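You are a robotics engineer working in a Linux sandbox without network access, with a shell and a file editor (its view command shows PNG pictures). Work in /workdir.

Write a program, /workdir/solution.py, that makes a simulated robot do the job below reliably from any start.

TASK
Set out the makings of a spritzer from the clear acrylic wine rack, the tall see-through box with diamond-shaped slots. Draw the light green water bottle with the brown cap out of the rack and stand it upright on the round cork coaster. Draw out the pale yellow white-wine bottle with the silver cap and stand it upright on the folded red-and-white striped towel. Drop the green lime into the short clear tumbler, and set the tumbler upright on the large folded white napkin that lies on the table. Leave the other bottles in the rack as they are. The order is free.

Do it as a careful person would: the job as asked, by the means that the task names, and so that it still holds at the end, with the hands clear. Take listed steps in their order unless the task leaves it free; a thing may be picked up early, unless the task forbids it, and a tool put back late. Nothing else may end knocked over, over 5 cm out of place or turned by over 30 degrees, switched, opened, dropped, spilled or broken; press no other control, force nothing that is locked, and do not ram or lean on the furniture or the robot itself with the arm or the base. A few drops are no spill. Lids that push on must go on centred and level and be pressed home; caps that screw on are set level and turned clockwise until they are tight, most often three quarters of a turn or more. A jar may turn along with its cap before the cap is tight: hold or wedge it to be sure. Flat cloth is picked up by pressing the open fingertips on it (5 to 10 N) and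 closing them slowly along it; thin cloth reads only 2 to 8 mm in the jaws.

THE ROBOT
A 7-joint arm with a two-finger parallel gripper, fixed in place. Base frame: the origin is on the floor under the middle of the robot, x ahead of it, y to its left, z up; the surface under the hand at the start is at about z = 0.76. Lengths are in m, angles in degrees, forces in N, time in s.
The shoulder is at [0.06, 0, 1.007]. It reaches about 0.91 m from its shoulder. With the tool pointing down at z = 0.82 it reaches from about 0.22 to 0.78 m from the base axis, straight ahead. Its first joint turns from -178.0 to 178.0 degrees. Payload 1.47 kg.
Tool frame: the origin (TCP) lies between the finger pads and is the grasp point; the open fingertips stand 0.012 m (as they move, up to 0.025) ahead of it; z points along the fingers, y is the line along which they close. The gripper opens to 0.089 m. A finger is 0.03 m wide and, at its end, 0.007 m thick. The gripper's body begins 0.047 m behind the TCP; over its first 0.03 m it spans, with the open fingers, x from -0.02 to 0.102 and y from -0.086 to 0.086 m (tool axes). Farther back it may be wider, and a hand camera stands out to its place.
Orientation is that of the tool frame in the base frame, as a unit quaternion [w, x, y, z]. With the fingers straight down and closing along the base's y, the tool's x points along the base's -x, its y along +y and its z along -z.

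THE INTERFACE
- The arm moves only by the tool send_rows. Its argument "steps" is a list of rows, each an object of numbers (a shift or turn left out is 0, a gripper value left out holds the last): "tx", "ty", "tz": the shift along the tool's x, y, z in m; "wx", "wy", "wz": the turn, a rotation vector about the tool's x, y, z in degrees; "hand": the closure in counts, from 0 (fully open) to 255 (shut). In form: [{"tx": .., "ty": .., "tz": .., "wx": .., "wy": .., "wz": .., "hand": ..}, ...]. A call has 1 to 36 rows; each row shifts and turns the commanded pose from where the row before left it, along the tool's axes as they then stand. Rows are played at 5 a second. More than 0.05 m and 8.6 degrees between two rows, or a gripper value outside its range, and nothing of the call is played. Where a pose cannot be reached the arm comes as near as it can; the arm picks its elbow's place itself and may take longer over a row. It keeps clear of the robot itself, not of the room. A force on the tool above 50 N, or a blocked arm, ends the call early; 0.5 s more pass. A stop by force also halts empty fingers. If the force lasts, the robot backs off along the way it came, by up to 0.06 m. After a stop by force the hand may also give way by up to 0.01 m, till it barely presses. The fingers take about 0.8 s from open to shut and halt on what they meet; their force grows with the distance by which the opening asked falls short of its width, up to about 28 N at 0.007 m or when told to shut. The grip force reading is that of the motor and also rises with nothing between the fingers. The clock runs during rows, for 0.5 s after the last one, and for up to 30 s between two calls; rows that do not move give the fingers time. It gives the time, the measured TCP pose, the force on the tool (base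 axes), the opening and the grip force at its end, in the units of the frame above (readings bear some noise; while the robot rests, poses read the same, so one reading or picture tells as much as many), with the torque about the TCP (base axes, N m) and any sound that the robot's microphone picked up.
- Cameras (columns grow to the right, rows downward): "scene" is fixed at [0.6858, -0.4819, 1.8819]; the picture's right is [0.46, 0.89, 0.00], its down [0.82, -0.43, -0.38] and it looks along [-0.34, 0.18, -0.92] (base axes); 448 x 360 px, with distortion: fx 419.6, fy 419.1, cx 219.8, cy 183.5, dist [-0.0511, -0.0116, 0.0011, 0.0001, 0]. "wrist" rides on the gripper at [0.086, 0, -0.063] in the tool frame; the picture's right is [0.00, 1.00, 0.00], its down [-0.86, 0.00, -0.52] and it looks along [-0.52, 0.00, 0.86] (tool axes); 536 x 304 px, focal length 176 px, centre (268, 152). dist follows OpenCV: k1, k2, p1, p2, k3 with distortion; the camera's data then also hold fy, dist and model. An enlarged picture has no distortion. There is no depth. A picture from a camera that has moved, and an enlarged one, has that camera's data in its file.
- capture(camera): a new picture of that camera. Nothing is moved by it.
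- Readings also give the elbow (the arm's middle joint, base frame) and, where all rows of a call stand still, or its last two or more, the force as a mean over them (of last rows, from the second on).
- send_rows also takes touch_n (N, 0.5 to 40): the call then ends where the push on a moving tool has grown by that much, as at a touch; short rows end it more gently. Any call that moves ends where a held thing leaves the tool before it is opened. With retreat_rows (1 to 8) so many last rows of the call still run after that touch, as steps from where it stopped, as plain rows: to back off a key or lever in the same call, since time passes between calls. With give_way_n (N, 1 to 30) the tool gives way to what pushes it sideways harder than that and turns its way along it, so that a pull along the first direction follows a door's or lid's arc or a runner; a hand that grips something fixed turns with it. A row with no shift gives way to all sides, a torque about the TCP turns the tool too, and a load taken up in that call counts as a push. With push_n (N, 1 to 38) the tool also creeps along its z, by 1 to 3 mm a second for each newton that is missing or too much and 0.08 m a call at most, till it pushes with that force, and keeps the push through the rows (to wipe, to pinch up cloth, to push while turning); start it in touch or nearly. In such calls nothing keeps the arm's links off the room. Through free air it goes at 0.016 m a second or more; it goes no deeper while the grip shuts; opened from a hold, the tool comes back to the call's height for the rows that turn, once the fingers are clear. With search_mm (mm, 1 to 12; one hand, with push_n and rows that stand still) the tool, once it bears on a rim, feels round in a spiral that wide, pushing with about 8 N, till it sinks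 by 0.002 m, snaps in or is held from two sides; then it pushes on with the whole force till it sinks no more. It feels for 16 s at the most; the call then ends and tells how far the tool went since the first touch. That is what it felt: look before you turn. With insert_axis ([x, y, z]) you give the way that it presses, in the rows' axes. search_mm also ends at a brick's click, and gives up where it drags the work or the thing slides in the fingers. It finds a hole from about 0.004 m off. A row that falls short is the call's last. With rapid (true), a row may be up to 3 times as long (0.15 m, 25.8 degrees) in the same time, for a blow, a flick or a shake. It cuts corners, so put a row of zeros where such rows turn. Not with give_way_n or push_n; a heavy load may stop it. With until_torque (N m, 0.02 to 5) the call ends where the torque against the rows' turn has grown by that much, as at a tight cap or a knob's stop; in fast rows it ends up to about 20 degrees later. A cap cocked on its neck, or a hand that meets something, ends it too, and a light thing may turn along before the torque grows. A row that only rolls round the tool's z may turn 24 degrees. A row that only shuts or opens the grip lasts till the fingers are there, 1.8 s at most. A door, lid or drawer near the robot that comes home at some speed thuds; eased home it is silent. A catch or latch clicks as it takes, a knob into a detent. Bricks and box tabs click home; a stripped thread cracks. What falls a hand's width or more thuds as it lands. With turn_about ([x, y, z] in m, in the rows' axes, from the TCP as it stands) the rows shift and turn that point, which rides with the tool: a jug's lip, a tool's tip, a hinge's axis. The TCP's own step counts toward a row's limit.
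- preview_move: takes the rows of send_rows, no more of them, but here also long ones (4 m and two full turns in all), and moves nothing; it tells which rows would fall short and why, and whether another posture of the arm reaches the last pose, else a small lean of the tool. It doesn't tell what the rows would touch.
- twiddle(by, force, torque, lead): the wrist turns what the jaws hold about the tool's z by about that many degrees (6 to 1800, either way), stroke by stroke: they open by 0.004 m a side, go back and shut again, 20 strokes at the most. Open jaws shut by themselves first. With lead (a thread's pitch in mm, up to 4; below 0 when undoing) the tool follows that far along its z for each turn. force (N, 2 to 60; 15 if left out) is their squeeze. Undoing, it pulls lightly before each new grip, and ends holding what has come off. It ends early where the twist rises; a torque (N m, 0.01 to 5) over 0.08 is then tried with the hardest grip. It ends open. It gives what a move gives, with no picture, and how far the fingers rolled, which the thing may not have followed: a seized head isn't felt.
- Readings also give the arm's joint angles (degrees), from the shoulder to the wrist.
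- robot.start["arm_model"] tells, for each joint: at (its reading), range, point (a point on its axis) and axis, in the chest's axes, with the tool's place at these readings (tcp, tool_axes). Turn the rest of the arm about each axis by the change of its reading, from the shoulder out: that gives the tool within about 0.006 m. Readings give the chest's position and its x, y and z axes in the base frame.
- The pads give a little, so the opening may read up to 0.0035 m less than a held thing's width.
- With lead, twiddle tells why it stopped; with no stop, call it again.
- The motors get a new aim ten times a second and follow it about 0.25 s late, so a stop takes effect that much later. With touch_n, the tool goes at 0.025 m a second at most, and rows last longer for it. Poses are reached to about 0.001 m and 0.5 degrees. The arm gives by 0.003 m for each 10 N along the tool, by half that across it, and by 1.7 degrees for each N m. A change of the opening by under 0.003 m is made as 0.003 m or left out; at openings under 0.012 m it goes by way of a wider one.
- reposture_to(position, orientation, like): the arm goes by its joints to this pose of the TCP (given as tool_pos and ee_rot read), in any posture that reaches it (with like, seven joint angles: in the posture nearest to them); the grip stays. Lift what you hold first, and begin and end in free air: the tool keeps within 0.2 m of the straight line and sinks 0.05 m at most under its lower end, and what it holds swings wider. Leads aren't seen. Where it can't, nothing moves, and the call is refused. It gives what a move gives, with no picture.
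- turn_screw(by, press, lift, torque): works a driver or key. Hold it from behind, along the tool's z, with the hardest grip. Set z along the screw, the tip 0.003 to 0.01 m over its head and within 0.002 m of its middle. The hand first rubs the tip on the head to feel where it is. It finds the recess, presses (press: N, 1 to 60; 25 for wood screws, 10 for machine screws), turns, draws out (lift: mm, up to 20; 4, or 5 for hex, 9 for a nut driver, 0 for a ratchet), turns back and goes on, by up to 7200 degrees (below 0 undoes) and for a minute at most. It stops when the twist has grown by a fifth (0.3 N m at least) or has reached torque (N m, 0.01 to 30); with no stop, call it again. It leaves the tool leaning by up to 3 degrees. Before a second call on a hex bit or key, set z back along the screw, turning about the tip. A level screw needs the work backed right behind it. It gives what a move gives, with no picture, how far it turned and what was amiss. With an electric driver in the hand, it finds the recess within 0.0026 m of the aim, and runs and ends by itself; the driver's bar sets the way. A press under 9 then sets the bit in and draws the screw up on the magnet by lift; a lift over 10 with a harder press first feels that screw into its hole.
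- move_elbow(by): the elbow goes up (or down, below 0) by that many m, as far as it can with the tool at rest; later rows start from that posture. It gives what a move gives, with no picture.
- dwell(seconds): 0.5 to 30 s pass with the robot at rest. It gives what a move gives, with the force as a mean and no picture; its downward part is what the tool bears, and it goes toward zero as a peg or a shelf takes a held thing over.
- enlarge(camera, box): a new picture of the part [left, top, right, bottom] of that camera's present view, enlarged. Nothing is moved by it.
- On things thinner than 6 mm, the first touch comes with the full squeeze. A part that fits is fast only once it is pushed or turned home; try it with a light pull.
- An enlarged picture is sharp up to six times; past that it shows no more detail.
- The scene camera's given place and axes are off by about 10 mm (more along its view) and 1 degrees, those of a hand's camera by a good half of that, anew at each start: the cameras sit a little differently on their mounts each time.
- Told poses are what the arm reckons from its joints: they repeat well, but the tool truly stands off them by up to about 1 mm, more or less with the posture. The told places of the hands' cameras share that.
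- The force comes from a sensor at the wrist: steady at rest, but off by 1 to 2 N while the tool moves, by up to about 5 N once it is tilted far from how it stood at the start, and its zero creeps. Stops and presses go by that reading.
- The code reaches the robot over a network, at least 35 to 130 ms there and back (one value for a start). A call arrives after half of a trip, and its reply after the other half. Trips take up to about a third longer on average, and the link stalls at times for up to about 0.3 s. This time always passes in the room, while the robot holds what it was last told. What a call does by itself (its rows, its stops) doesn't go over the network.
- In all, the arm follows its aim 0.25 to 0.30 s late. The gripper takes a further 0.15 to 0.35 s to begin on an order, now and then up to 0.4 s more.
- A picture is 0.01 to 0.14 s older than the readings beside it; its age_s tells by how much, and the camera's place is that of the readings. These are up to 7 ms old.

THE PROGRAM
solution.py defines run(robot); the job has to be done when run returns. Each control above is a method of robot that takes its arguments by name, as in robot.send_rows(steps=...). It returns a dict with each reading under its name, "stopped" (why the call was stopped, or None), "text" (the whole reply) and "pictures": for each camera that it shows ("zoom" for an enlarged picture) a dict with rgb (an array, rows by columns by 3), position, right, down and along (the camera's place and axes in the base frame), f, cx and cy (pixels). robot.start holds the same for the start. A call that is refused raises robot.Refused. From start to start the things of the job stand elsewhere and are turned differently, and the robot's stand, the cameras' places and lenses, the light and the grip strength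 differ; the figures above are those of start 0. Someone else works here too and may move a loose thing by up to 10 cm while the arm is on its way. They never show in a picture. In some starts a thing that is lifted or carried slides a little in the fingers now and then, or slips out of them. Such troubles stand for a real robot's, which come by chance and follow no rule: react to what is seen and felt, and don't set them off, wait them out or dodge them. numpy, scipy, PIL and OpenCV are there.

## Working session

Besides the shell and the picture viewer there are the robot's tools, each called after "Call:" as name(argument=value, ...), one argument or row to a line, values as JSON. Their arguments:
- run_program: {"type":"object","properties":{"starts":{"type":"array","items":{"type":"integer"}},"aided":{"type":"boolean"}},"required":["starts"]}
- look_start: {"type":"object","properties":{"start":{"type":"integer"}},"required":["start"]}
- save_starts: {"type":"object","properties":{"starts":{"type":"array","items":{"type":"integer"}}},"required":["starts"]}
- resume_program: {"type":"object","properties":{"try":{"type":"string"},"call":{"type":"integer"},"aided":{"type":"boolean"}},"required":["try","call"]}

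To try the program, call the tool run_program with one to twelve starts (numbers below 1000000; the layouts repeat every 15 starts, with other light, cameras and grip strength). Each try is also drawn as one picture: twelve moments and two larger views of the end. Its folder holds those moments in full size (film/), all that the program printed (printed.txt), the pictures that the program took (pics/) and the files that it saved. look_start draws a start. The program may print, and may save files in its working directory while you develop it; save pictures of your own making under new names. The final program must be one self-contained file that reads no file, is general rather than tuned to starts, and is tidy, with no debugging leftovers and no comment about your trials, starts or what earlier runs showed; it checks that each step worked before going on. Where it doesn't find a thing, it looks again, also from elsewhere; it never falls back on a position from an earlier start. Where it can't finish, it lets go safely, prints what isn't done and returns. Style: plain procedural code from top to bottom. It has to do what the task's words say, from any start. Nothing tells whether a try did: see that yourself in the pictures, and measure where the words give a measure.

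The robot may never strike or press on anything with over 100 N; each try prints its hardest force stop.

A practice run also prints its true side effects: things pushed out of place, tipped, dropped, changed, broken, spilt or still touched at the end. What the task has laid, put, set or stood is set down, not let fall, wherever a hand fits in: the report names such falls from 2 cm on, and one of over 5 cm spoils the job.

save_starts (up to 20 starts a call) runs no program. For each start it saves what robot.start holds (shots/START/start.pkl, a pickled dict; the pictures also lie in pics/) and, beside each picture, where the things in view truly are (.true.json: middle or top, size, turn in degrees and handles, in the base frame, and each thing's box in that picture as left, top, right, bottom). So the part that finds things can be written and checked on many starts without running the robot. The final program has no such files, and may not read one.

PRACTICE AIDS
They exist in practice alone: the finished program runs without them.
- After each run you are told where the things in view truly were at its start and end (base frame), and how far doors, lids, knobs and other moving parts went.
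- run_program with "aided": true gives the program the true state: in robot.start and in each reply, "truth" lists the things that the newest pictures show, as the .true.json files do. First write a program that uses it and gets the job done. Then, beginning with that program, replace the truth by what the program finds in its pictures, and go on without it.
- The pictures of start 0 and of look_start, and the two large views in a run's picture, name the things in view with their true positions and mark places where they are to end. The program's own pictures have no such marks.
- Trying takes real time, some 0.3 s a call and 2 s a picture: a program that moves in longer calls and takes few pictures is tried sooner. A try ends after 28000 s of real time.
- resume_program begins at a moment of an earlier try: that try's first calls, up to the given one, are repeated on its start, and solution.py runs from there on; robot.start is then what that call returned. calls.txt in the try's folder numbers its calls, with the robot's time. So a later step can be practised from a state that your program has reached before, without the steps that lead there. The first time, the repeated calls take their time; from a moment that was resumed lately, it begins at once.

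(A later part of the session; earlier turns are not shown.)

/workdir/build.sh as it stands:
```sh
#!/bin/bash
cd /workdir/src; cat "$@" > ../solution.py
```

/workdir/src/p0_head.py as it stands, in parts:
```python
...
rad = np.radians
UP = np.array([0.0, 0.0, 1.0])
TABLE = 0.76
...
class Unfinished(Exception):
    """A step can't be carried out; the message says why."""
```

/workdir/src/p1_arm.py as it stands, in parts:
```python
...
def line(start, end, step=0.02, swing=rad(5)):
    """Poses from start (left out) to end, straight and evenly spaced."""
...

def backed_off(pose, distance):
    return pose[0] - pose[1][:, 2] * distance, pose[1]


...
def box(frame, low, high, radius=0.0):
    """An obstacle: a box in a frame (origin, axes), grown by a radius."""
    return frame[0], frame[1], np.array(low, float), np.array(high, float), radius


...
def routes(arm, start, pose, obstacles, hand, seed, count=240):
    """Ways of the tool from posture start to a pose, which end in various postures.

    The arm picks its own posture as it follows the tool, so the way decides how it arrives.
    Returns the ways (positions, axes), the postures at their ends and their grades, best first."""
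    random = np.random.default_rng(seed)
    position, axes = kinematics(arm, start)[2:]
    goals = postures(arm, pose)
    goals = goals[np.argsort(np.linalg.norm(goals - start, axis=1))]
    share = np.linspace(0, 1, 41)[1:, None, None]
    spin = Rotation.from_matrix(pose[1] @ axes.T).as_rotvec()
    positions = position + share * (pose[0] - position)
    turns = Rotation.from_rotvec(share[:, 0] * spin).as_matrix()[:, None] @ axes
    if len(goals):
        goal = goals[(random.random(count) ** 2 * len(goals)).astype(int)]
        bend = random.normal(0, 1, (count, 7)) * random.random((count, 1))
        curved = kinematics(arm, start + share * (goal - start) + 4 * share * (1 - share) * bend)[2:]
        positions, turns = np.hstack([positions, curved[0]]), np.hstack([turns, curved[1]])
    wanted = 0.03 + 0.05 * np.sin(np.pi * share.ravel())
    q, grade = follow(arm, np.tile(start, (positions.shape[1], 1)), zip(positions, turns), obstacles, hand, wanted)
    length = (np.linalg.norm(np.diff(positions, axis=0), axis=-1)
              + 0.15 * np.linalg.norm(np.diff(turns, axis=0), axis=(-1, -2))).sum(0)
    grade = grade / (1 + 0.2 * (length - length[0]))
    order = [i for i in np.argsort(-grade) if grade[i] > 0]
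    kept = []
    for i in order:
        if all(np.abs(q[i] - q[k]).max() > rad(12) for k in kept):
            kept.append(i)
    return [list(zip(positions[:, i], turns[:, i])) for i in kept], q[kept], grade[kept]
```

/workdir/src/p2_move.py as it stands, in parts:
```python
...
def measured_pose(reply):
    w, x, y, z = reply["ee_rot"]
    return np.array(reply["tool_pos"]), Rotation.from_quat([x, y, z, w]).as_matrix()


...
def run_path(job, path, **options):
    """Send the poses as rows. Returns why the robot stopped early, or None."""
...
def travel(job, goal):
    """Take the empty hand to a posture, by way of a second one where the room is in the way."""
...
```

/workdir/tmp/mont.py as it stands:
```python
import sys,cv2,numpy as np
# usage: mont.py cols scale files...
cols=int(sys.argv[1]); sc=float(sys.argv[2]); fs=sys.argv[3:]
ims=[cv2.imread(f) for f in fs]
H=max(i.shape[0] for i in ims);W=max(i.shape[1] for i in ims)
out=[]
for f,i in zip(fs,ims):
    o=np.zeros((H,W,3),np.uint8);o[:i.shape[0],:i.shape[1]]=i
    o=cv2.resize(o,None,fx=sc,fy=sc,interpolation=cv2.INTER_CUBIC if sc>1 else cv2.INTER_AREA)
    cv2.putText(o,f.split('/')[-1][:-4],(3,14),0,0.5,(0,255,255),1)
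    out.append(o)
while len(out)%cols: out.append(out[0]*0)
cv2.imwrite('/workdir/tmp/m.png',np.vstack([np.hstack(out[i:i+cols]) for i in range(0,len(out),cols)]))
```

```bash
cd /workdir; cat src/p2_move.py src/p4_bottle.py src/dbg.py src/t1.py; cat tmp/offplan.py
```

```text
# ---------------------------------------------------------------- moving

def measured_pose(reply):
    w, x, y, z = reply["ee_rot"]
    return np.array(reply["tool_pos"]), Rotation.from_quat([x, y, z, w]).as_matrix()


def note(job, reply, aim):
    """Keep the newest readings and the pose that the next rows start from."""
    job["reply"], job["q"] = reply, rad(reply["joint angles"])
    job["pose"] = measured_pose(reply) if reply["stopped"] else aim
    trace(job, reply)
    return reply["stopped"]


def run_path(job, path, **options):
    """Send the poses as rows. Returns why the robot stopped early, or None."""
    for first in range(0, len(path), 36):
        (position, axes), rows = job["pose"], []
        for pose in path[first:first + 36]:
            spin = Rotation.from_matrix(axes.T @ pose[1]).as_rotvec(degrees=True)
            values = [*(axes.T @ (pose[0] - position)), *spin]
            rows.append(dict(zip(("tx", "ty", "tz", "wx", "wy", "wz"), map(float, values))))
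            position, axes = pose
        stopped = note(job, job["robot"].send_rows(steps=rows, **options), (position, axes))
        if stopped:
            return stopped
    return None


def move(job, pose, step=0.02, **options):
    return run_path(job, line(job["pose"], pose, step), **options)


def set_jaws(job, closure):
    """Drive the jaws and return their opening."""
    note(job, job["robot"].send_rows(steps=[{"hand": int(closure)}]), job["pose"])
    return job["reply"]["gripper_width"]


def rest(job):
    """Stand still for a moment and return the mean force on the tool."""
    note(job, job["robot"].send_rows(steps=[{}] * 3), job["pose"])
    return np.array(job["reply"]["contact_force"])


def travel(job, goal):
    """Take the empty hand to a posture, by way of a second one where the room is in the way."""
    arm, start, obstacles = job["arm"], job["q"], room_obstacles(job)
    spread = np.linspace(0, 1, 300)[:, None] * np.random.default_rng(0).normal(0, 0.8, (300, 7))
    vias = np.clip((start + goal) / 2 + spread, *(arm["range"].T * 0.9))
    share = np.linspace(0, 1, 25)[:, None, None]
    tracks = np.concatenate([start + share * (vias - start), vias + share * (goal - vias)])
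    gaps = clearance(arm, tracks, obstacles, OPEN_HAND)
    ends = np.minimum(gaps[0] + np.arange(50)[:, None] * 0.004, gaps[-1] + np.arange(50)[::-1, None] * 0.004)
    lack = np.clip(np.minimum(ends, 0.04) - gaps, 0, None).max(0)
    best = np.argmin(lack + 0.004 * np.linalg.norm(spread, axis=1))
    if gaps[2:-2, best].min() < min(0, gaps[0, 0]):
        raise Unfinished("the arm finds no free way")
    for end in ([vias[best], goal] if best else [goal]):
        start = job["q"]
        count = int(np.abs(end - start)[:6].max() / rad(60)) + 1
        for q in start + (end - start) * np.arange(1, count + 1)[:, None] / count:
            position, axes = kinematics(arm, q)[2:]
            x, y, z, w = Rotation.from_matrix(axes).as_quat()
            reply = job["robot"].reposture_to(position=position.tolist(), orientation=[w, x, y, z],
                                              like=np.degrees(q).tolist())
            if note(job, reply, (position, axes)):
                raise Unfinished("the arm was stopped on its way: " + reply["stopped"])


# ---------------------------------------------------------------- the room

def room_obstacles(job, leave_out=None):
    """What the arm has to keep clear of, as far as it is known by now."""
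    obstacles = [column(np.array([-0.09, 0.165, TABLE]), 1.3, 0.04)]
    if "rack" in job:
        rack = job["rack"]
        obstacles += [box(rack, (0, -1, -1), (1, 1, 1)),
                      box(rack, (-0.03, -1, -1), (1, 1, -0.28)),
                      box(rack, (-0.095, 0.2, -1), (1, 1, 1)),
                      box(rack, (-0.135, -1, -1), (1, -0.3, -0.13)),
                      box(rack, (-0.097, -SLOT_PITCH / 2, -0.149), (0, -SLOT_PITCH / 2, -0.149), 0.018),
                      box(rack, (-0.078, 0, -0.228), (0, 0, -0.228), 0.018)]
    for name, shape in job["shapes"].items():
        if name != leave_out:
            obstacles += shape
    return obstacles


def bottle_shape(bottle, top, along):
    """Obstacles for a bottle with the top of its cap at top and its foot in the direction along."""
    across = unit(np.cross(along, UP + [0.01, 0, 0]))
    frame = top, np.column_stack([along, across, np.cross(along, across)])
    return [box(frame, (0.01, 0, 0), (0.1, 0, 0), 0.018),
            box(frame, (0.125, 0, 0), (bottle["length"] - 0.02, 0, 0), bottle["radius"])]


# ---------------------------------------------------------------- bottles

def neck_grip(bottle, top, along, beside, slant):
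    """The tool's pose at a bottle's neck, slanted toward beside, with the camera behind the cap."""
    z = along * np.cos(slant) + beside * np.sin(slant)
    x = beside * np.cos(slant) - along * np.sin(slant)
    return top + along * bottle["grip"] - z * 0.003, np.column_stack([x, np.cross(z, x), z])


def hand_with(bottle, slant):
    """The hand's balls with those of a held bottle's body."""
    along = np.array([-np.sin(slant), 0, np.cos(slant)])
    places = np.linspace(0.14, bottle["length"] - 0.025, 4) - bottle["grip"]
    return np.vstack([HAND, [(*(along * place), bottle["radius"]) for place in places]])


def draw_path(bottle, top, into, side, slant):
    """Poses that draw a bottle out of its slot and swing it upright.

    The jaws can't bear a level bottle by its neck. So the foot slides along the slot while the
    neck rises as far as the slot allows, and it leaves the rack only when the bottle is steep."""
    length, radius, left = bottle["length"], bottle["radius"], np.cross(UP, into)
    face = top + into * bottle["out"] - UP * radius * np.sqrt(2)
    depths = [length - bottle["out"], 0.165, 0.1, 0.06, 0.04, 0.03, 0.02, 0.012]
    tilts = rad([0, 3, 10, 18.5, 26.5, 32.5, 39, 45])
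    path = []
    for share in np.linspace(0, 7, 25)[1:]:
        depth, tilt = np.interp(share, range(8), depths), np.interp(share, range(8), tilts)
        foot = face + into * depth + UP * (radius * np.sqrt(1 + np.cos(tilt) ** 2) + 0.003)
        along = into * np.cos(tilt) - UP * np.sin(tilt)
        position, axes = neck_grip(bottle, foot - along * length, along, side * left, slant)
        path.append((position, turn(left, -rad(3.5) * min(1, tilt / rad(35))) @ axes))
    position, axes = path[-1]
    for share in np.linspace(0, 1, 17)[1:]:
        path.append((position - into * 0.19 * share - UP * 0.09 * share ** 2,
                     turn(left, rad(48.5) * share) @ axes))
    return path


def carry_path(job, start, position, swing, bulge, count=24):
    """Poses round the shoulder from start to position, turning about the vertical by swing.

    swing and bulge (of the arc's radius) may be arrays of one length: one path for each."""
    centre = job["arm"]["point"][0] * [1, 1, 0]
    first, last = start[0] - centre, position - centre
    sweep = wrap(azimuth(last) - azimuth(first))
    path = []
    for time in np.arange(1, count + 1) / count:
        share = (time + time * time * (3 - 2 * time)) / 2
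        radius = np.hypot(*first[:2]) * (1 - share) + np.hypot(*last[:2]) * share
        radius = radius + np.asarray(bulge)[..., None] * np.sin(np.pi * share)
        height = first[2] + (last[2] - first[2]) * share ** 2
        spin = Rotation.from_rotvec(np.asarray(swing)[..., None] * UP * share).as_matrix()
        path.append((centre + heading(azimuth(first) + sweep * share) * radius + UP * height, spin @ start[1]))
    return path


def plan_set_down(job, q, start, position, hand, obstacles):
    """The best way for postures q to carry an upright thing from start and set it down.

    position is the TCP's at the end. Returns the grades of all postures with their swings and bulges."""
    arm = job["arm"]
    options = [(swing, bulge) for swing in rad(np.arange(-180, 181, 20)) for bulge in (0, -0.13, 0.1)]
    swing, bulge = np.tile(options, (len(q), 1)).T
    path = carry_path(job, start, position + UP * HOVER, swing, bulge)
    end, grade = follow(arm, np.repeat(q, len(options), 0), path, obstacles, hand)
    axes = path[-1][1]
    down = [(position + UP * HOVER * share, axes) for share in (0.6, 0.3, 0)]
    end, lower = follow(arm, end, down, obstacles, hand)
    away = [(position - axes[:, :, 2] * distance, axes) for distance in (0, 0.025, 0.05, 0.075)]
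    grade = np.minimum(np.minimum(grade, lower), follow(arm, end, away, obstacles, OPEN_HAND)[1])
    grade = (grade - 0.05 * np.abs(swing) * (grade > 0) * grade - 0.5 * np.abs(bulge) * (grade > 0) * grade).reshape(len(q), -1)
    best = grade.argmax(1)
    return grade.max(1), *np.array(options)[best].T


def plan_bottle(job, bottle, top, spot):
    """Choose the side, slant and route with which the whole way of a bottle goes best."""
    arm, into = job["arm"], job["rack"][1][:, 0]
    obstacles = room_obstacles(job, leave_out=bottle["name"])
    place = spot + UP * (bottle["length"] - bottle["grip"])
    best = (0,)
    for seed,slant in enumerate(rad([38, 38, 30, 46])):
        for side in (1, -1):
            grip = neck_grip(bottle, top, into, side * np.cross(UP, into), slant)
            ready = grip[0] - into * STAND_OFF, grip[1]
            ways, first, there = routes(arm, job["q"], ready, room_obstacles(job), OPEN_HAND, seed)
            if not len(first):
                continue
            q, grade = follow(arm, first, line(ready, grip), obstacles, OPEN_HAND)
            path = draw_path(bottle, top, into, side, slant)
            q, drawn = follow(arm, q, path[1::2], obstacles, HAND)
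            grade = np.minimum(np.minimum(grade, drawn), there * 1.3)
            keep = [i for i in np.argsort(-grade)[:8] if grade[i] > 0]
            if keep:
                carried = plan_set_down(job, q[keep], path[-1], place, hand_with(bottle, slant), obstacles)[0]
                for i, value in zip(keep, np.minimum(grade[keep], carried)):
                    if value > best[0]:
                        best = value, side, slant, ways[i], first[i], q[i], there[i], drawn[i], carried[keep.index(i)], seed, len(keep)
        if best[0] > 0.3:
            break
    if best[0] <= 0:
        raise Unfinished(f"the arm has no way to take the {bottle['name']} to its place")
    log('plan %.2f'%best[0], best[1], np.degrees(best[2]), np.degrees(best[4]).round(), np.round(best[6:],2))
    job['endq']=best[5]
    return best[1:4]


np.set_printoptions(precision=4, suppress=True, linewidth=220)
def log(*a): print(*a)
def trace(job, r):
    if 'tool_pos' not in r: return
    import inspect
    who = [f.function for f in inspect.stack()[2:5]]
    p, R = measured_pose(r)
    e = np.degrees(Rotation.from_matrix(R @ job['pose'][1].T).as_rotvec())
    print(f"T {'<'.join(who)[:34]:34s} t={r['time']} p={p} dp={((p-job['pose'][0])*1000).round(1)} dr={e.round(1)} F={r['contact_force']} T={r['wrist_torque']} w={r['gripper_width']} g={r['gripper_force']} q={[round(a) for a in r['joint angles']]} {r['stopped'] or ''} {r.get('sound') or ''}")

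def truths(job):
    T={}
    for c in ('scene','wrist'):
        for t in job['robot'].capture(camera=c)['truth']: T.setdefault(t['name'],t)
    return T
def run(robot):
    st=robot.start
    job={'robot':robot,'arm':arm_model(st),'shapes':{}}
    note(job,st,measured_pose(st))
    T={t['name']:t for t in st['truth']}
    into=heading(rad(T['white wine bottle']['yaw']-90))
    tops={'white-wine bottle':np.array(T['white wine bottle']['centre'])-into*0.1535-UP*0.001,'water bottle':np.array(T['mineral water bottle']['centre'])-into*0.144-UP*0.001}
    job['rack']=((tops[WINE['name']]+into*WINE['out']+tops[WATER['name']]+into*WATER['out'])/2,np.column_stack([into,np.cross(UP,into),UP]))
    for b in (WINE,WATER): job['shapes'][b['name']]=bottle_shape(b,tops[b['name']],into)
    job['shapes']['tumbler']=[column(np.array(T['tumbler']['centre'])-UP*0.046,0.095,0.042)]
    for b,n,tn in ((WINE,'folded tea towel','white wine bottle'),(WATER,'coaster','mineral water bottle')):
        def show():
            t={t['name']:t for t in robot.capture(camera='scene')['truth']}
            print('   TRUE',[(t[k]['centre'],t[k]['tilt'],t[k]['foot_top_z']) for k in (tn,n) if k in t])
        spot=np.r_[T[n]['centre'][:2],T[n]['foot_top_z'][1]]
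        top=tops[b['name']]
        side,slant,q=plan_bottle(job,b,top,spot)
        travel(job,q)
        robot.capture(camera='wrist')
        grip=neck_grip(b,top,into,side*np.cross(UP,into),slant)
        move(job,grip,0.015)
        set_jaws(job,SHUT)
        robot.capture(camera='wrist')
        path=draw_path(b,top,into,side,slant)
        for k in range(0,40,4):
            part=[]
            for pose in path[k:k+4]: part+=line(part[-1] if part else job['pose'],pose,0.01,rad(2))
            if run_path(job,part): move(job,part[-1],0.01)
            if k in (16,20,24,36): show()
        robot.capture(camera='wrist')
        rest(job)
        place=spot+UP*(b['length']-b['grip'])
        obst=room_obstacles(job,b['name'])
        g,swing,bulge=plan_set_down(job,job['q'][None],job['pose'],place,hand_with(b,slant),obst)
        print(g,swing,bulge)
        cp=carry_path(job,job['pose'],place+UP*HOVER,swing[0],bulge[0],36)
        run_path(job,cp); rest(job); show(); robot.capture(camera='wrist')
        move(job,raised(job['pose'],-0.035),0.008); rest(job)
        move(job,raised(job['pose'],-0.03),0.002,touch_n=4); rest(job); show()
        set_jaws(job,OPEN)
        move(job,backed_off(job['pose'],0.075),0.015); show()
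        job['shapes'][b['name']]=bottle_shape(b,spot+UP*b['length'],-UP)
    print('.'*10)
import pickle,json,time,sys
src=''.join(open('/workdir/src/'+f).read() for f in ['p0_head.py','p1_arm.py','p2_move.py','p4_bottle.py','dbg.py'])
exec(src)
def truth(s):
    T={}
    for c in ['scene','wrist']:
        for t in json.load(open(f'/workdir/shots/{s}/pics/000_{c}.true.json'))['things']: T.setdefault(t['name'],t)
    return T
for s in map(int,sys.argv[1:]):
    st=pickle.load(open(f'/workdir/shots/{s}/start.pkl','rb'));T=truth(s)
    into=heading(rad(T['white wine bottle']['yaw']-90))
    job={'arm':arm_model(st),'q':rad(st['joint angles']),'shapes':{}}
    tops={'white-wine bottle':np.array(T['white wine bottle']['centre'])-into*0.1535,'water bottle':np.array(T['mineral water bottle']['centre'])-into*0.144}
    job['rack']=((tops[WINE['name']]+into*WINE['out']+tops[WATER['name']]+into*WATER['out'])/2,np.column_stack([into,np.cross(UP,into),UP]))
    for b in (WINE,WATER): job['shapes'][b['name']]=bottle_shape(b,tops[b['name']],into)
    job['shapes']['tumbler']=[column(np.array(T['folded napkin']['centre']),0.095,0.042)]
    nap=np.array(T['folded napkin']['centre']); pose=(nap+UP*0.25,tool_axes(azimuth(nap-[.06,0,0]),rad(75)))
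    w,q,g=routes(job['arm'],job['q'],pose,room_obstacles(job),OPEN_HAND,0); job['q']=q[0]; print(s,'from',np.degrees(q[0]).round(),g[0].round(2))
    for b,n in ((WINE,'folded tea towel'),(WATER,'coaster')):
        spot=np.r_[T[n]['centre'][:2],T[n]['foot_top_z'][1]]
        t=time.time();print(s,b['name'],end=' ')
        try:
            side,sl,_=plan_bottle(job,b,tops[b['name']],spot)
            st_=draw_path(b,tops[b['name']],into,side,sl)[-1]; place=spot+UP*(b['length']-b['grip'])
            g,sw,bu=plan_set_down(job,job['endq'][None],st_,place,hand_with(b,sl),room_obstacles(job,b['name']))
            cp=carry_path(job,st_,place+UP*HOVER,sw[0],bu[0]); cp+=line(cp[-1],backed_off(cp[-1],0.08))
            job['q']=follow(job['arm'],job['endq'][None],cp,[],HAND)[0][0]
        except Unfinished as e: print(e)
        job['shapes'][b['name']]=bottle_shape(b,spot+UP*b['length'],-UP)
    print('  time',round(time.time()-t,1))
```

View /workdir/start0/pics/000_scene.png

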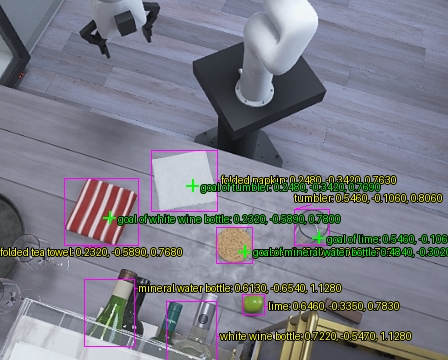

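```bash
cd /workdir; python - <<'E'
import re
s=open('src/p2_move.py').read()
i=s.index('def travel')
s=s[:i]+'''def travel(job, way):
    """Run the empty hand along a way through free air, and make sure that it arrives."""
    stopped = run_path(job, dense(job["pose"], way, 0.04, rad(8)))
    if stopped or np.linalg.norm(measured_pose(job["reply"])[0] - way[-1][0]) > 0.006:
        job["pose"] = measured_pose(job["reply"])
        raise Unfinished("the arm didn't get where it was sent")
'''
open('src/p2_move.py','w').write(s)
s=open('src/p1_arm.py').read()
s=s.replace('''def backed_off(''','''def dense(start, poses, step, swing):
    """The poses from start on, with as many more between them as keep each step short."""
    path = []
    for pose in poses:
        path += line(path[-1] if path else start, pose, step, swing)
    return path


def backed_off(''')
open('src/p1_arm.py','w').write(s)
E
./build.sh p0_head.py p1_arm.py p2_move.py p4_bottle.py dbg.py t1.py; echo "    print(' '*1500)" >> solution.py; tail -5 solution.py
```

```text
        set_jaws(job,OPEN)
        move(job,backed_off(job['pose'],0.075),0.015); show()
        job['shapes'][b['name']]=bottle_shape(b,spot+UP*b['length'],-UP)
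    print('.'*10)
    print(' '*1500)
```

Call:
run_program(
  starts=[0],
  aided=true,
)

```text
start 0: the program crashed; ended at 6 s after 1 calls; force stops 1, the hardest at 50 N; side effects: none; picture: runs/009_start0/film.png
truly, at the start (base frame, m): mineral water bottle middle [0.613, -0.654, 1.128], turned 45.0 degrees; coaster middle [0.484, -0.302, 0.763], turned 50.0 degrees; lime middle [0.646, -0.335, 0.783], turned 84.0 degrees; tumbler middle [0.546, -0.106, 0.806], turned 64.0 degrees; folded napkin middle [0.248, -0.342, 0.763], turned 165.0 degrees; white wine bottle middle [0.722, -0.547, 1.128], turned 45.0 degrees; folded tea towel middle [0.232, -0.589, 0.768], turned -135.0 degrees
truly, at the end (base frame, m): mineral water bottle middle [0.613, -0.654, 1.128], turned 45.0 degrees; coaster middle [0.484, -0.302, 0.763], turned 50.0 degrees; lime middle [0.646, -0.335, 0.783], turned 84.0 degrees; tumbler middle [0.546, -0.106, 0.806], turned 64.0 degrees; folded napkin middle [0.248, -0.342, 0.763], turned 165.0 degrees; white wine bottle middle [0.722, -0.547, 1.128], turned 45.0 degrees; folded tea towel middle [0.232, -0.589, 0.768], turned -135.0 degrees; screw cap middle [0.579, -0.512, 0.9], turned 45.0 degrees; foil capsule middle [0.523, -0.565, 0.979], turned 45.0 degrees; wine glass middle [0.318, -0.757, 0.862], turned -135.0 degrees; wine list middle [0.769, -0.467, 0.855], its own corners [[0.705, -0.402, 0.764], [0.833, -0.531, 0.764], [0.835, -0.529, 0.946], [0.707, -0.4, 0.946]], 4% lying open; brass booklet holder middle [0.778, -0.455, 0.806], turned -135.0 degrees; booklet middle [0.774, -0.451, 0.855], turned -45.0 degrees; coffee table book middle [0.711, -0.658, 0.828], turned -135.0 degrees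; booklet middle [0.787, -0.446, 0.855], turned -45.0 degrees; screw cap middle [0.518, -0.559, 1.127], turned 45.0 degrees
T run<<module><_run_code             t=0.0 p=[ 0.056  -0.3658  1.1598] dp=[0. 0. 0.] dr=[0. 0. 0.] F=[0.0, 0.0, 0.0] T=[0.0, 0.0, 0.0] w=0.0887 g=0.1 q=[-90, -19, 0, 104, 0, 95, 90]  
plan 0.36 1 38.0 [-112.   62.   79.  111.  -67.  -19.  -90.] [0.28 0.95 0.97 0.   4.  ]
T run_path<travel<run                t=6.1 p=[ 0.412  -0.424   0.7805] dp=[0. 0. 0.] dr=[0. 0. 0.] F=[-0.1, 0.5, 1.4] T=[0.05, -0.03, -0.02] w=0.0893 g=0.2 q=[-87, 31, 34, 119, -14, 26, 4] stopped in row 23: the force on the tool passed its limit at 50 N (the readings are from after the stop); the commanded pose is now the measured one 
Traceback (most recent call last):
  File "solution.py", line 469, in run
    travel(job,q)
    ~~~~~~^^^^^^^
  File "solution.py", line 299, in travel
    raise Unfinished("the arm didn't get where it was sent")
<run_path>.Unfinished: the arm didn't get where it was sent
```

```bash
cd /workdir; python - <<'E'
s=open('src/p1_arm.py').read()
s=s.replace('''    wanted = 0.03 + 0.05 * np.sin(np.pi * share.ravel())
''','''    wanted = 0.03 + 0.04 * np.sin(np.pi * share.ravel())
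    obstacles = obstacles + [box((UP * TABLE, np.eye(3)), (-2, -2, -1), (2, 2, 0.06))]
''')
open('src/p1_arm.py','w').write(s)
E
./build.sh p0_head.py p1_arm.py p2_move.py p4_bottle.py dbg.py t1.py; echo "    print(' '*1500)" >> solution.py
```

```text
(no output)
```

Call:
run_program(
  starts=[0],
  aided=true,
)

```text
start 0: the program ran to its end; ended at 129 s after 71 calls; force stops 0; side effects: none; picture: runs/010_start0/film.png
truly, at the start (base frame, m): mineral water bottle middle [0.613, -0.654, 1.128], turned 45.0 degrees; coaster middle [0.484, -0.302, 0.763], turned 50.0 degrees; lime middle [0.646, -0.335, 0.783], turned 84.0 degrees; tumbler middle [0.546, -0.106, 0.806], turned 64.0 degrees; folded napkin middle [0.248, -0.342, 0.763], turned 165.0 degrees; white wine bottle middle [0.722, -0.547, 1.128], turned 45.0 degrees; folded tea towel middle [0.232, -0.589, 0.768], turned -135.0 degrees
truly, at the end (base frame, m): mineral water bottle middle [0.485, -0.309, 0.906], turned 46.0 degrees; coaster middle [0.484, -0.302, 0.763], turned 50.0 degrees; lime middle [0.646, -0.335, 0.783], turned 84.0 degrees; tumbler middle [0.546, -0.106, 0.806], turned 64.0 degrees; folded napkin middle [0.248, -0.342, 0.763], turned 165.0 degrees; white wine bottle middle [0.232, -0.622, 0.923], turned -7.0 degrees; folded tea towel middle [0.232, -0.589, 0.766], turned -135.0 degrees; screw cap middle [0.485, -0.309, 1.04], turned 46.0 degrees; screw cap middle [0.578, -0.512, 0.9], turned 45.0 degrees; foil capsule middle [0.523, -0.565, 0.979], turned 45.0 degrees; bottle opener middle [0.866, -0.336, 1.247], turned -60.0 degrees; booklet middle [0.774, -0.451, 0.855], turned -45.0 degrees; wine list middle [0.769, -0.467, 0.855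], its own corners [[0.705, -0.402, 0.764], [0.833, -0.531, 0.764], [0.835, -0.529, 0.946], [0.707, -0.4, 0.946]], 4% lying open; booklet middle [0.787, -0.446, 0.855], turned -45.0 degrees; acrylic wine rack middle [0.703, -0.636, 1.072], turned -135.0 degrees; record brush middle [0.771, -0.134, 0.771], turned -143.0 degrees
.0 q=[36, 55, -88, 90, 17, 84, 85] stopped in row 3: the force on the tool changed by as much as was asked; the commanded pose now lies on the row's line, as far along as the tool got 
T rest<run<<module>                  t=125.1 p=[ 0.4868 -0.3043  1.0188] dp=[-0.7 -0.5  0.2] dr=[ 0.2 -0.1 -0.1] F=[0.2, 0.1, -9.7] T=[0.1, -0.09, -0.01] w=0.0313 g=28.0 q=[36, 55, -88, 90, 17, 84, 85]  
   TRUE [([0.485, -0.308, 0.906], 1, [0.766, 1.047]), ([0.484, -0.302, 0.763], 0, [0.76, 0.766])]
T set_jaws<run<<module>              t=127.1 p=[ 0.4866 -0.3042  1.0191] dp=[-0.9 -0.4  0.5] dr=[-0.2 -0.2 -0.1] F=[0.1, 0.3, 0.6] T=[0.0, -0.02, 0.01] w=0.0887 g=0.1 q=[36, 55, -88, 90, 17, 83, 85]  
T run_path<move<run                  t=129.0 p=[ 0.5185 -0.2713  1.0783] dp=[-1.4 -0.6  0.7] dr=[-0.2 -0.2 -0.1] F=[0.1, 0.4, 0.9] T=[0.01, -0.05, 0.01] w=0.0887 g=0.0 q=[32, 53, -87, 74, 16, 96, 87]  
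   TRUE [([0.485, -0.309, 0.906], 0, [0.766, 1.046]), ([0.484, -0.302, 0.763], 0, [0.76, 0.766])]
..........
```

```bash
cd /workdir; cut -c1-260 runs/010_start0/printed.txt
```

```text
T run<<module><_run_code             t=0.0 p=[ 0.056  -0.3658  1.1598] dp=[0. 0. 0.] dr=[0. 0. 0.] F=[0.0, 0.0, 0.0] T=[0.0, 0.0, 0.0] w=0.0887 g=0.1 q=[-90, -19, 0, 104, 0, 95, 90]  
plan 0.35 1 38.0 [  65.  -71.  -84.  121.   -0.  -15. -160.] [0.47 0.35 0.83 0.   3.  ]
T run_path<travel<run                t=8.8 p=[ 0.4345 -0.422   1.3015] dp=[-0.7 -0.4  0.2] dr=[ 0.2 -0.1 -0.1] F=[0.0, 0.0, -0.4] T=[-0.03, -0.03, 0.02] w=0.0887 g=0.1 q=[-53, -17, 5, 110, -12, 27, -30]  
T run_path<travel<run                t=13.8 p=[ 0.5785 -0.4049  1.1264] dp=[ 0.5  0.7 -0.6] dr=[ 0.  -0.2  0.1] F=[-0.2, -0.6, -1.0] T=[-0.02, -0.14, 0.08] w=0.0887 g=0.0 q=[65, -71, -87, 121, -11, -15, -150]  
T run_path<move<run                  t=15.9 p=[ 0.641  -0.4689  1.1265] dp=[-0.6  0.3 -0.5] dr=[ 0.1 -0.1  0.2] F=[-0.2, -0.9, -0.4] T=[-0.01, -0.05, 0.12] w=0.0887 g=0.0 q=[80, -74, -90, 98, -13, -6, -152]  
T set_jaws<run<<module>              t=17.6 p=[ 0.6411 -0.4686  1.1272] dp=[-0.5  0.6  0.2] dr=[ 0.  -0.2  0.1] F=[-0.3, -0.6, 2.3] T=[-0.02, -0.05, 0.1] w=0.0287 g=28.3 q=[80, -74, -90, 98, -13, -6, -152]  
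T run_path<run<<module>              t=19.8 p=[ 0.6119 -0.4398  1.1484] dp=[-0.6  0.3 -0.4] dr=[-0.2  0.3 -0.1] F=[0.5, -1.5, -6.5] T=[0.18, 0.16, 0.03] w=0.0284 g=28.1 q=[72, -65, -90, 108, -8, -7, -145]  
T run_path<run<<module>              t=23.1 p=[ 0.5681 -0.3966  1.1863] dp=[-0.8 -0.1 -0.9] dr=[0.4 0.  0.2] F=[0.4, -0.3, -8.4] T=[0.58, 0.52, 0.31] w=0.0284 g=28.0 q=[58, -52, -82, 117, -2, -2, -133]  
T run_path<run<<module>              t=25.6 p=[ 0.552  -0.379   1.2254] dp=[-0.4  1.  -2.2] dr=[ 0.3  0.7 -0. ] F=[0.1, -0.6, -12.0] T=[1.18, 1.08, 0.12] w=0.0287 g=28.0 q=[49, -39, -74, 114, 11, 12, -128]  
T run_path<run<<module>              t=28.3 p=[ 0.5516 -0.3794  1.2584] dp=[-0.4  0.3 -0.2] dr=[-0.1  0.1  0. ] F=[-0.3, -0.7, -12.5] T=[1.14, 1.01, 0.1] w=0.0287 g=27.7 q=[48, -33, -75, 105, 11, 24, -120]  
T run_path<run<<module>              t=29.8 p=[ 0.5563 -0.3846  1.2841] dp=[-0.9  0.2 -0.6] dr=[-0.2  0.   0. ] F=[0.1, -0.7, -11.8] T=[1.02, 0.98, 0.03] w=0.0287 g=28.2 q=[54, -28, -81, 93, 11, 37, -112]  
   TRUE [([0.622, -0.449, 1.216], 53, [1.096, 1.337]), ([0.232, -0.589, 0.768], 0, [0.76, 0.777])]
T run_path<run<<module>              t=31.4 p=[ 0.5643 -0.3931  1.3062] dp=[-1.1 -0.1 -0.7] dr=[-0.2 -0.2  0. ] F=[0.0, -0.9, -11.7] T=[0.93, 0.88, 0.04] w=0.0287 g=27.7 q=[69, -27, -95, 77, 8, 50, -104]  
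   TRUE [([0.624, -0.452, 1.228], 47, [1.097, 1.36]), ([0.232, -0.589, 0.768], 0, [0.76, 0.777])]
T run_path<run<<module>              t=34.1 p=[ 0.5309 -0.3589  1.3012] dp=[-0.9  0.5 -0.1] dr=[-0.1 -0.1  0.1] F=[0.0, -0.4, -11.8] T=[0.78, 0.71, 0.04] w=0.0284 g=28.5 q=[63, -24, -91, 76, 10, 65, -96]  
   TRUE [([0.578, -0.405, 1.207], 35, [1.061, 1.353]), ([0.232, -0.589, 0.768], 0, [0.76, 0.777])]
T run_path<run<<module>              t=37.3 p=[ 0.4979 -0.326   1.284 ] dp=[-0.3 -0.2 -0.4] dr=[-0.2  0.1  0.2] F=[-0.3, -0.5, -11.8] T=[0.55, 0.48, 0.04] w=0.0284 g=27.6 q=[58, -22, -88, 76, 12, 76, -89]  
T run_path<run<<module>              t=39.9 p=[ 0.4642 -0.2924  1.2565] dp=[-0.4 -0.1  0.2] dr=[0.2 0.2 0. ] F=[-1.0, -0.5, -11.9] T=[0.35, 0.33, 0.01] w=0.0284 g=28.1 q=[49, -20, -83, 80, 16, 86, -84]  
T run_path<run<<module>              t=43.0 p=[ 0.4303 -0.259   1.2159] dp=[-0.8 -0.3 -1. ] dr=[-0.2 -0.4 -0.1] F=[0.0, -0.5, -11.7] T=[0.03, -0.03, 0.03] w=0.0284 g=28.5 q=[37, -21, -73, 88, 17, 91, -80]  
   TRUE [([0.43, -0.257, 1.101], 1, [0.949, 1.253]), ([0.232, -0.589, 0.768], 0, [0.76, 0.777])]
T rest<run<<module>                  t=44.5 p=[ 0.4305 -0.2589  1.216 ] dp=[-0.6 -0.2 -0.9] dr=[-0.3 -0.4 -0.1] F=[-0.1, -0.6, -11.9] T=[0.05, -0.04, 0.03] w=0.0284 g=27.9 q=[37, -21, -73, 88, 17, 91, -80]  
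[0.9651] [-0.6981] [0.]
T run_path<run<<module>              t=52.5 p=[ 0.2323 -0.5898  1.0847] dp=[ 0.3 -0.8 -0.3] dr=[-0.1  0.1 -0.1] F=[0.0, -0.8, -12.0] T=[0.07, -0.1, 0.07] w=0.0284 g=27.7 q=[53, -41, -115, 72, 0, 78, -77]  
T rest<run<<module>                  t=53.7 p=[ 0.2323 -0.5896  1.0845] dp=[ 0.3 -0.6 -0.5] dr=[-0.2  0.   0. ] F=[-0.2, -0.6, -11.7] T=[0.05, -0.04, 0.04] w=0.0284 g=28.1 q=[53, -41, -115, 72, 0, 78, -77]  
   TRUE [([0.231, -0.589, 0.969], 1, [0.818, 1.121]), ([0.232, -0.589, 0.768], 0, [0.76, 0.777])]
T run_path<move<run                  t=55.6 p=[ 0.2324 -0.5899  1.0496] dp=[ 0.4 -0.9 -0.4] dr=[-0.2  0.   0. ] F=[-0.1, -0.8, -11.6] T=[0.04, -0.04, 0.06] w=0.0284 g=27.6 q=[51, -41, -116, 78, 1, 73, -79]  
T rest<run<<module>                  t=56.9 p=[ 0.2321 -0.5896  1.0492] dp=[ 0.1 -0.6 -0.8] dr=[-0.2  0.   0. ] F=[-0.2, -0.6, -11.9] T=[0.05, -0.07, 0.06] w=0.0284 g=28.5 q=[51, -41, -116, 78, 1, 73, -79]  
T run_path<move<run                  t=58.9 p=[ 0.2315 -0.5893  1.0428] dp=[0. 0. 0.] dr=[0. 0. 0.] F=[-0.4, -0.7, -9.8] T=[-0.07, -0.11, 0.04] w=0.0284 g=27.4 q=[50, -41, -116, 79, 1, 72, -80] stopped in row 7: the force on the tool changed by as much as was 
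T rest<run<<module>                  t=60.1 p=[ 0.2317 -0.5893  1.0428] dp=[0.2 0.  0. ] dr=[0.1 0.  0. ] F=[-0.3, -0.7, -10.9] T=[-0.05, -0.09, 0.05] w=0.0284 g=27.5 q=[51, -41, -116, 79, 1, 72, -80]  
   TRUE [([0.231, -0.589, 0.928], 1, [0.776, 1.079]), ([0.232, -0.589, 0.768], 0, [0.76, 0.777])]
T set_jaws<run<<module>              t=62.1 p=[ 0.2323 -0.5897  1.0434] dp=[ 0.8 -0.4  0.6] dr=[ 0.2 -0.4 -0.1] F=[0.3, -1.7, 0.4] T=[0.05, -0.02, 0.06] w=0.0887 g=0.1 q=[51, -41, -115, 79, 1, 72, -80]  
T run_path<move<run                  t=63.7 p=[ 0.1864 -0.593   1.1022] dp=[ 0.9 -0.1  0.3] dr=[ 0.2 -0.4  0.1] F=[0.1, -0.8, -0.5] T=[0.09, -0.05, 0.07] w=0.0887 g=0.2 q=[50, -42, -114, 66, 0, 84, -79]  
   TRUE [([0.232, -0.622, 0.923], 0, [0.772, 1.074]), ([0.232, -0.589, 0.766], 0, [0.758, 0.774])]
plan 1.00 -1 38.0 [ 25.  69. -86. 116.  49. -14. 112.] [0.93 1.   1.   0.   3.  ]
T run_path<travel<run                t=72.7 p=[ 0.4519 -0.502   1.1808] dp=[ 0.4 -0.3  0.5] dr=[0.2 0.  0.2] F=[0.3, 0.4, -0.2] T=[-0.04, 0.0, -0.03] w=0.0887 g=0.1 q=[32, 60, -99, 113, 32, 11, 100]  
T run_path<travel<run                t=74.4 p=[ 0.4732 -0.5119  1.1278] dp=[-0.1 -0.2  0.8] dr=[ 0.  -0.3  0.1] F=[0.3, -0.1, 0.3] T=[0.05, 0.01, -0.03] w=0.0887 g=0.1 q=[25, 68, -86, 116, 46, -14, 116]  
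T run_path<move<run                  t=76.6 p=[ 0.5372 -0.5749  1.1277] dp=[0.2 0.5 0.7] dr=[ 0.  -0.2  0.1] F=[0.2, 0.1, 0.5] T=[0.08, 0.0, -0.03] w=0.0887 g=0.0 q=[10, 80, -89, 94, 47, -2, 123]  
T set_jaws<run<<module>              t=79.0 p=[ 0.5374 -0.5749  1.127 ] dp=[0.4 0.5 0. ] dr=[ 0.  -0.2  0.2] F=[0.1, 0.6, 0.1] T=[0.02, -0.01, -0.02] w=0.0319 g=28.2 q=[10, 80, -89, 94, 47, -2, 123]  
T run_path<run<<module>              t=80.9 p=[ 0.5178 -0.5562  1.148 ] dp=[ 0.  -0.1  0.2] dr=[0.7 0.1 0. ] F=[1.5, -1.5, -5.3] T=[0.19, 0.19, -0.04] w=0.0319 g=27.8 q=[15, 71, -88, 100, 44, -1, 115]  
T run_path<run<<module>              t=84.2 p=[ 0.4741 -0.5124  1.1844] dp=[ 0.2 -0.1  0.6] dr=[0.8 0.5 0.3] F=[0.5, -0.7, -9.6] T=[0.95, 0.91, 0.01] w=0.0319 g=27.9 q=[28, 59, -94, 111, 39, 3, 103]  
T run_path<run<<module>              t=87.1 p=[ 0.4564 -0.4955  1.2235] dp=[0. 0. 0.] dr=[0. 0. 0.] F=[0.0, 1.0, 0.0] T=[0.36, 0.32, -0.01] w=0.0316 g=28.1 q=[33, 53, -102, 108, 31, 18, 98] stopped in row 8: the held thing left the tool; the commanded pose is 
T run_path<move<run                  t=88.0 p=[ 0.4573 -0.4952  1.2187] dp=[ 0.5  0.  -3.1] dr=[0.8 0.9 0. ] F=[0.6, -0.4, -3.1] T=[0.94, 0.8, 0.11] w=0.0316 g=27.1 q=[33, 54, -102, 109, 32, 16, 98]  
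T run_path<run<<module>              t=90.2 p=[ 0.455  -0.4942  1.2485] dp=[0. 0. 0.] dr=[0. 0. 0.] F=[-1.2, 1.6, 0.2] T=[0.46, 0.35, 0.05] w=0.0313 g=28.0 q=[32, 50, -104, 101, 27, 29, 94] stopped in row 5: the held thing left the tool; the commanded pose is 
T run_path<move<run                  t=91.8 p=[ 0.4561 -0.4938  1.2475] dp=[0. 0. 0.] dr=[0. 0. 0.] F=[-0.8, 2.0, 0.6] T=[0.34, 0.28, 0.03] w=0.0313 g=27.4 q=[32, 50, -104, 101, 27, 29, 94] stopped in row 1: the held thing left the tool; the commanded pose is 
T run_path<run<<module>              t=94.0 p=[ 0.4601 -0.4987  1.2713] dp=[0. 0. 0.] dr=[0. 0. 0.] F=[-0.6, 1.1, 0.5] T=[0.42, 0.3, 0.04] w=0.0313 g=27.9 q=[26, 46, -103, 89, 23, 42, 92] stopped in row 4: the held thing left the tool; the commanded pose is no
T run_path<move<run                  t=94.8 p=[ 0.4599 -0.4986  1.2704] dp=[-0.3  0.  -4.9] dr=[1.6 1.2 0.2] F=[0.7, 0.1, -6.2] T=[0.99, 0.89, 0.0] w=0.0313 g=27.7 q=[27, 47, -103, 90, 23, 41, 92]  
   TRUE [([0.521, -0.564, 1.203], 53, [1.087, 1.319]), ([0.484, -0.302, 0.763], 0, [0.76, 0.766])]
T run_path<run<<module>              t=96.7 p=[ 0.4668 -0.5044  1.2939] dp=[-0.8  1.6 -2.2] dr=[-0.3 -0.2  0.1] F=[-0.1, 0.8, -10.1] T=[0.96, 0.86, 0.01] w=0.0313 g=28.5 q=[19, 44, -99, 77, 21, 51, 90]  
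   TRUE [([0.524, -0.566, 1.219], 48, [1.096, 1.342]), ([0.484, -0.302, 0.763], 0, [0.76, 0.766])]
T run_path<run<<module>              t=99.9 p=[ 0.434  -0.4731  1.2866] dp=[ 0.  -0.7 -3.9] dr=[-0.3 -0.1  0.2] F=[0.3, -0.1, -10.6] T=[0.78, 0.71, -0.04] w=0.0313 g=27.9 q=[23, 41, -101, 76, 16, 64, 84]  
   TRUE [([0.478, -0.522, 1.196], 36, [1.06, 1.333]), ([0.484, -0.302, 0.763], 0, [0.76, 0.766])]
T run_path<run<<module>              t=102.5 p=[ 0.4012 -0.4389  1.2702] dp=[ 0.8 -0.1 -3.4] dr=[-0.8 -0.6  0.2] F=[0.1, 0.2, -10.3] T=[0.59, 0.46, -0.01] w=0.0313 g=28.2 q=[28, 39, -104, 78, 12, 74, 78]  
T run_path<run<<module>              t=105.5 p=[ 0.3677 -0.4055  1.2406] dp=[ 0.9 -0.3 -4.9] dr=[-0.7 -0.7  0.1] F=[-0.1, 0.6, -10.3] T=[0.29, 0.2, 0.03] w=0.0313 g=28.1 q=[34, 39, -107, 82, 8, 82, 72]  
T run_path<run<<module>              t=107.8 p=[ 0.3347 -0.3726  1.2013] dp=[ 1.5 -1.  -4.8] dr=[-0.7 -0.8 -0.3] F=[0.4, 0.5, -9.8] T=[0.07, -0.07, 0.01] w=0.0313 g=28.1 q=[39, 40, -109, 89, 4, 88, 67]  
   TRUE [([0.333, -0.377, 1.089], 1, [0.948, 1.23]), ([0.484, -0.302, 0.763], 0, [0.76, 0.766])]
T rest<run<<module>                  t=110.1 p=[ 0.3334 -0.3729  1.2006] dp=[ 0.2 -1.3 -5.5] dr=[-0.4 -0.4 -0.3] F=[0.1, 0.7, -10.1] T=[0.03, -0.04, 0.03] w=0.0313 g=27.5 q=[39, 40, -109, 89, 4, 88, 67]  
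[1.] [0.] [0.]
T run_path<run<<module>              t=118.1 p=[ 0.4857 -0.3044  1.0537] dp=[ 1.7 -2.4 -5.3] dr=[-0.3 -0.4 -0.2] F=[0.0, 0.3, -10.4] T=[0.03, -0.05, 0.02] w=0.0313 g=27.5 q=[35, 54, -90, 85, 16, 88, 84]  
T rest<run<<module>                  t=119.3 p=[ 0.4859 -0.304   1.0537] dp=[ 1.9 -2.  -5.3] dr=[-0.3 -0.4 -0.2] F=[0.2, 0.3, -10.2] T=[0.02, -0.02, 0.01] w=0.0313 g=28.6 q=[35, 54, -90, 85, 16, 88, 84]  
   TRUE [([0.484, -0.308, 0.941], 1, [0.801, 1.082]), ([0.484, -0.302, 0.763], 0, [0.76, 0.766])]
T run_path<move<run                  t=121.2 p=[ 0.4868 -0.3047  1.0192] dp=[ 2.8 -2.7 -4.8] dr=[-0.3 -0.4 -0.2] F=[-0.4, 0.2, -10.1] T=[0.06, -0.12, 0.04] w=0.0313 g=28.1 q=[36, 55, -88, 90, 17, 84, 85]  
T rest<run<<module>                  t=122.5 p=[ 0.4868 -0.3045  1.0193] dp=[ 2.8 -2.5 -4.7] dr=[-0.3 -0.4 -0.2] F=[-0.2, 0.1, -10.0] T=[0.09, -0.11, 0.02] w=0.0313 g=27.8 q=[36, 55, -88, 90, 17, 84, 85]  
T run_path<move<run                  t=123.8 p=[ 0.4875 -0.3038  1.0186] dp=[0. 0. 0.] dr=[0. 0. 0.] F=[0.2, -0.6, -8.4] T=[0.02, -0.06, -0.01] w=0.0313 g=28.0 q=[36, 55, -88, 90, 17, 84, 85] stopped in row 3: the force on the tool changed by as much as was as
T rest<run<<module>                  t=125.1 p=[ 0.4868 -0.3043  1.0188] dp=[-0.7 -0.5  0.2] dr=[ 0.2 -0.1 -0.1] F=[0.2, 0.1, -9.7] T=[0.1, -0.09, -0.01] w=0.0313 g=28.0 q=[36, 55, -88, 90, 17, 84, 85]  
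   TRUE [([0.485, -0.308, 0.906], 1, [0.766, 1.047]), ([0.484, -0.302, 0.763], 0, [0.76, 0.766])]
T set_jaws<run<<module>              t=127.1 p=[ 0.4866 -0.3042  1.0191] dp=[-0.9 -0.4  0.5] dr=[-0.2 -0.2 -0.1] F=[0.1, 0.3, 0.6] T=[0.0, -0.02, 0.01] w=0.0887 g=0.1 q=[36, 55, -88, 90, 17, 83, 85]  
T run_path<move<run                  t=129.0 p=[ 0.5185 -0.2713  1.0783] dp=[-1.4 -0.6  0.7] dr=[-0.2 -0.2 -0.1] F=[0.1, 0.4, 0.9] T=[0.01, -0.05, 0.01] w=0.0887 g=0.0 q=[32, 53, -87, 74, 16, 96, 87]  
   TRUE [([0.485, -0.309, 0.906], 0, [0.766, 1.046]), ([0.484, -0.302, 0.763], 0, [0.76, 0.766])]
..........
                                                                                                                                                                                                                                                                    
```

View /workdir/runs/010_start0/film.png

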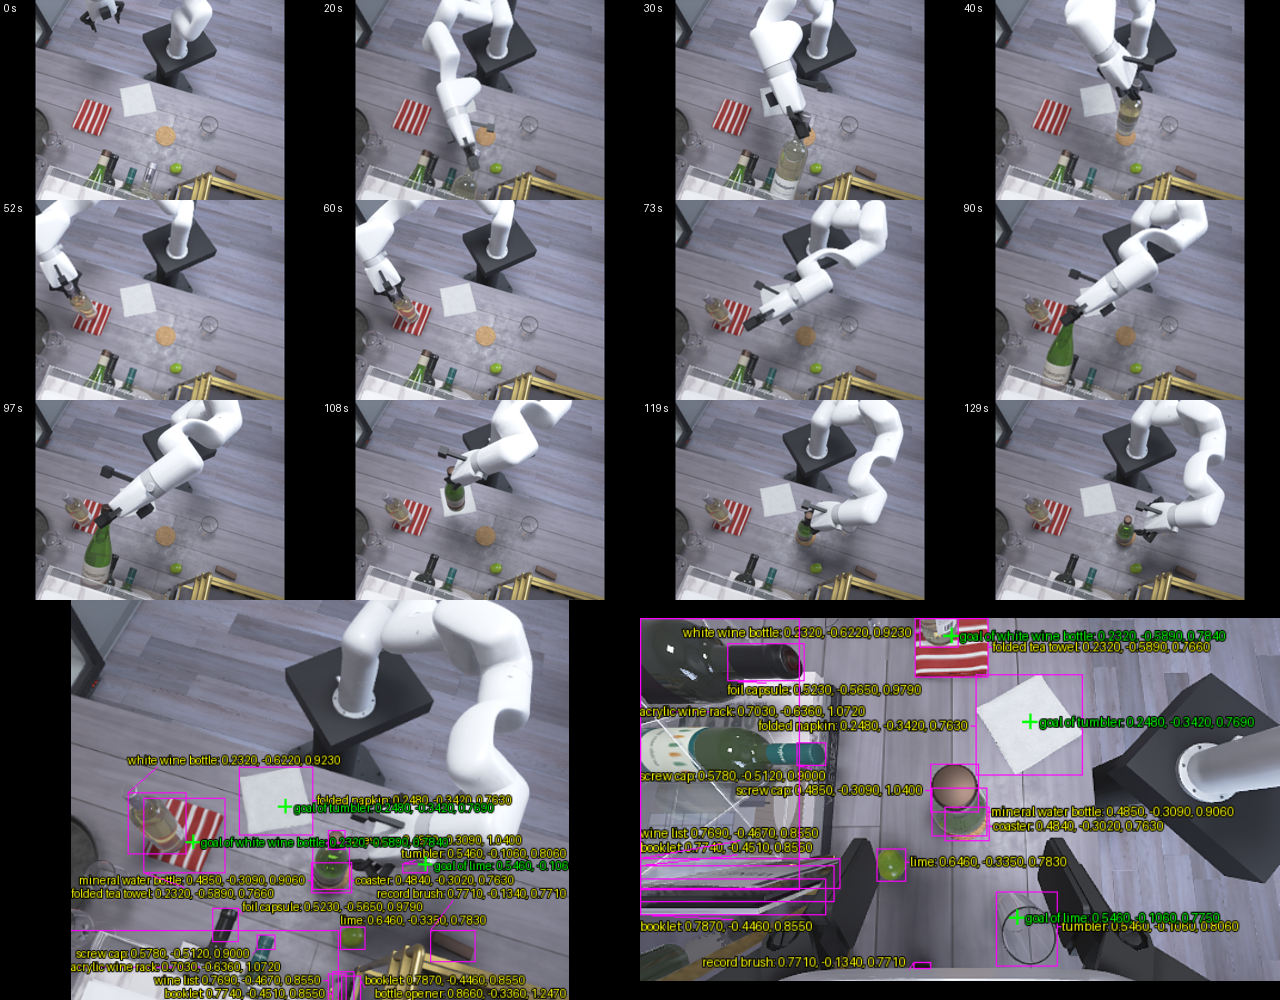

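```bash
cd /workdir; ls runs/010_start0/pics runs/010_start0/film; cat runs/010_start0/calls.txt | cut -c1-200 | sed -n 18,40p
```

```text
runs/010_start0/film:
00_0s.png
01_20s.png
02_30s.png
03_40s.png
04_52s.png
05_60s.png
06_73s.png
07_90s.png
08_97s.png
09_108s.png
10_119s.png
11_129s.png

runs/010_start0/pics:
000_scene.json
000_scene.png
000_wrist.json
000_wrist.png
005_wrist.json
005_wrist.png
008_wrist.json
008_wrist.png
016_scene.json
016_scene.png
018_scene.json
018_scene.png
020_scene.json
020_scene.png
025_scene.json
025_scene.png
026_wrist.json
026_wrist.png
031_scene.json
031_scene.png
032_wrist.json
032_wrist.png
038_scene.json
038_scene.png
041_scene.json
041_scene.png
045_wrist.json
045_wrist.png
049_wrist.json
049_wrist.png
060_scene.json
060_scene.png
062_scene.json
062_scene.png
064_scene.json
064_scene.png
069_scene.json
069_scene.png
070_wrist.json
070_wrist.png
075_scene.json
075_scene.png
076_wrist.json
076_wrist.png
081_scene.json
081_scene.png
084_scene.json
084_scene.png
18 39.9 s send_rows
19 43.0 s send_rows
20 43.1 s capture
21 43.2 s capture
22 44.5 s send_rows
23 52.5 s send_rows
24 53.7 s send_rows
25 53.8 s capture
26 54.0 s capture
27 55.6 s send_rows
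28 56.9 s send_rows
29 58.9 s send_rows
30 60.1 s send_rows
31 60.2 s capture
32 62.1 s send_rows
33 63.7 s send_rows
34 63.8 s capture
35 72.7 s send_rows
36 74.4 s send_rows
37 74.5 s capture
38 76.6 s send_rows
39 79.0 s send_rows
40 79.1 s capture
```

```bash
cd /workdir; P=runs/010_start0/pics; python tmp/mont.py 3 1 $P/005_wrist.png $P/008_wrist.png $P/026_wrist.png $P/032_wrist.png $P/045_wrist.png $P/049_wrist.png $P/076_wrist.png $P/038_scene.png $P/041_scene.png
```

```text
(no output)
```

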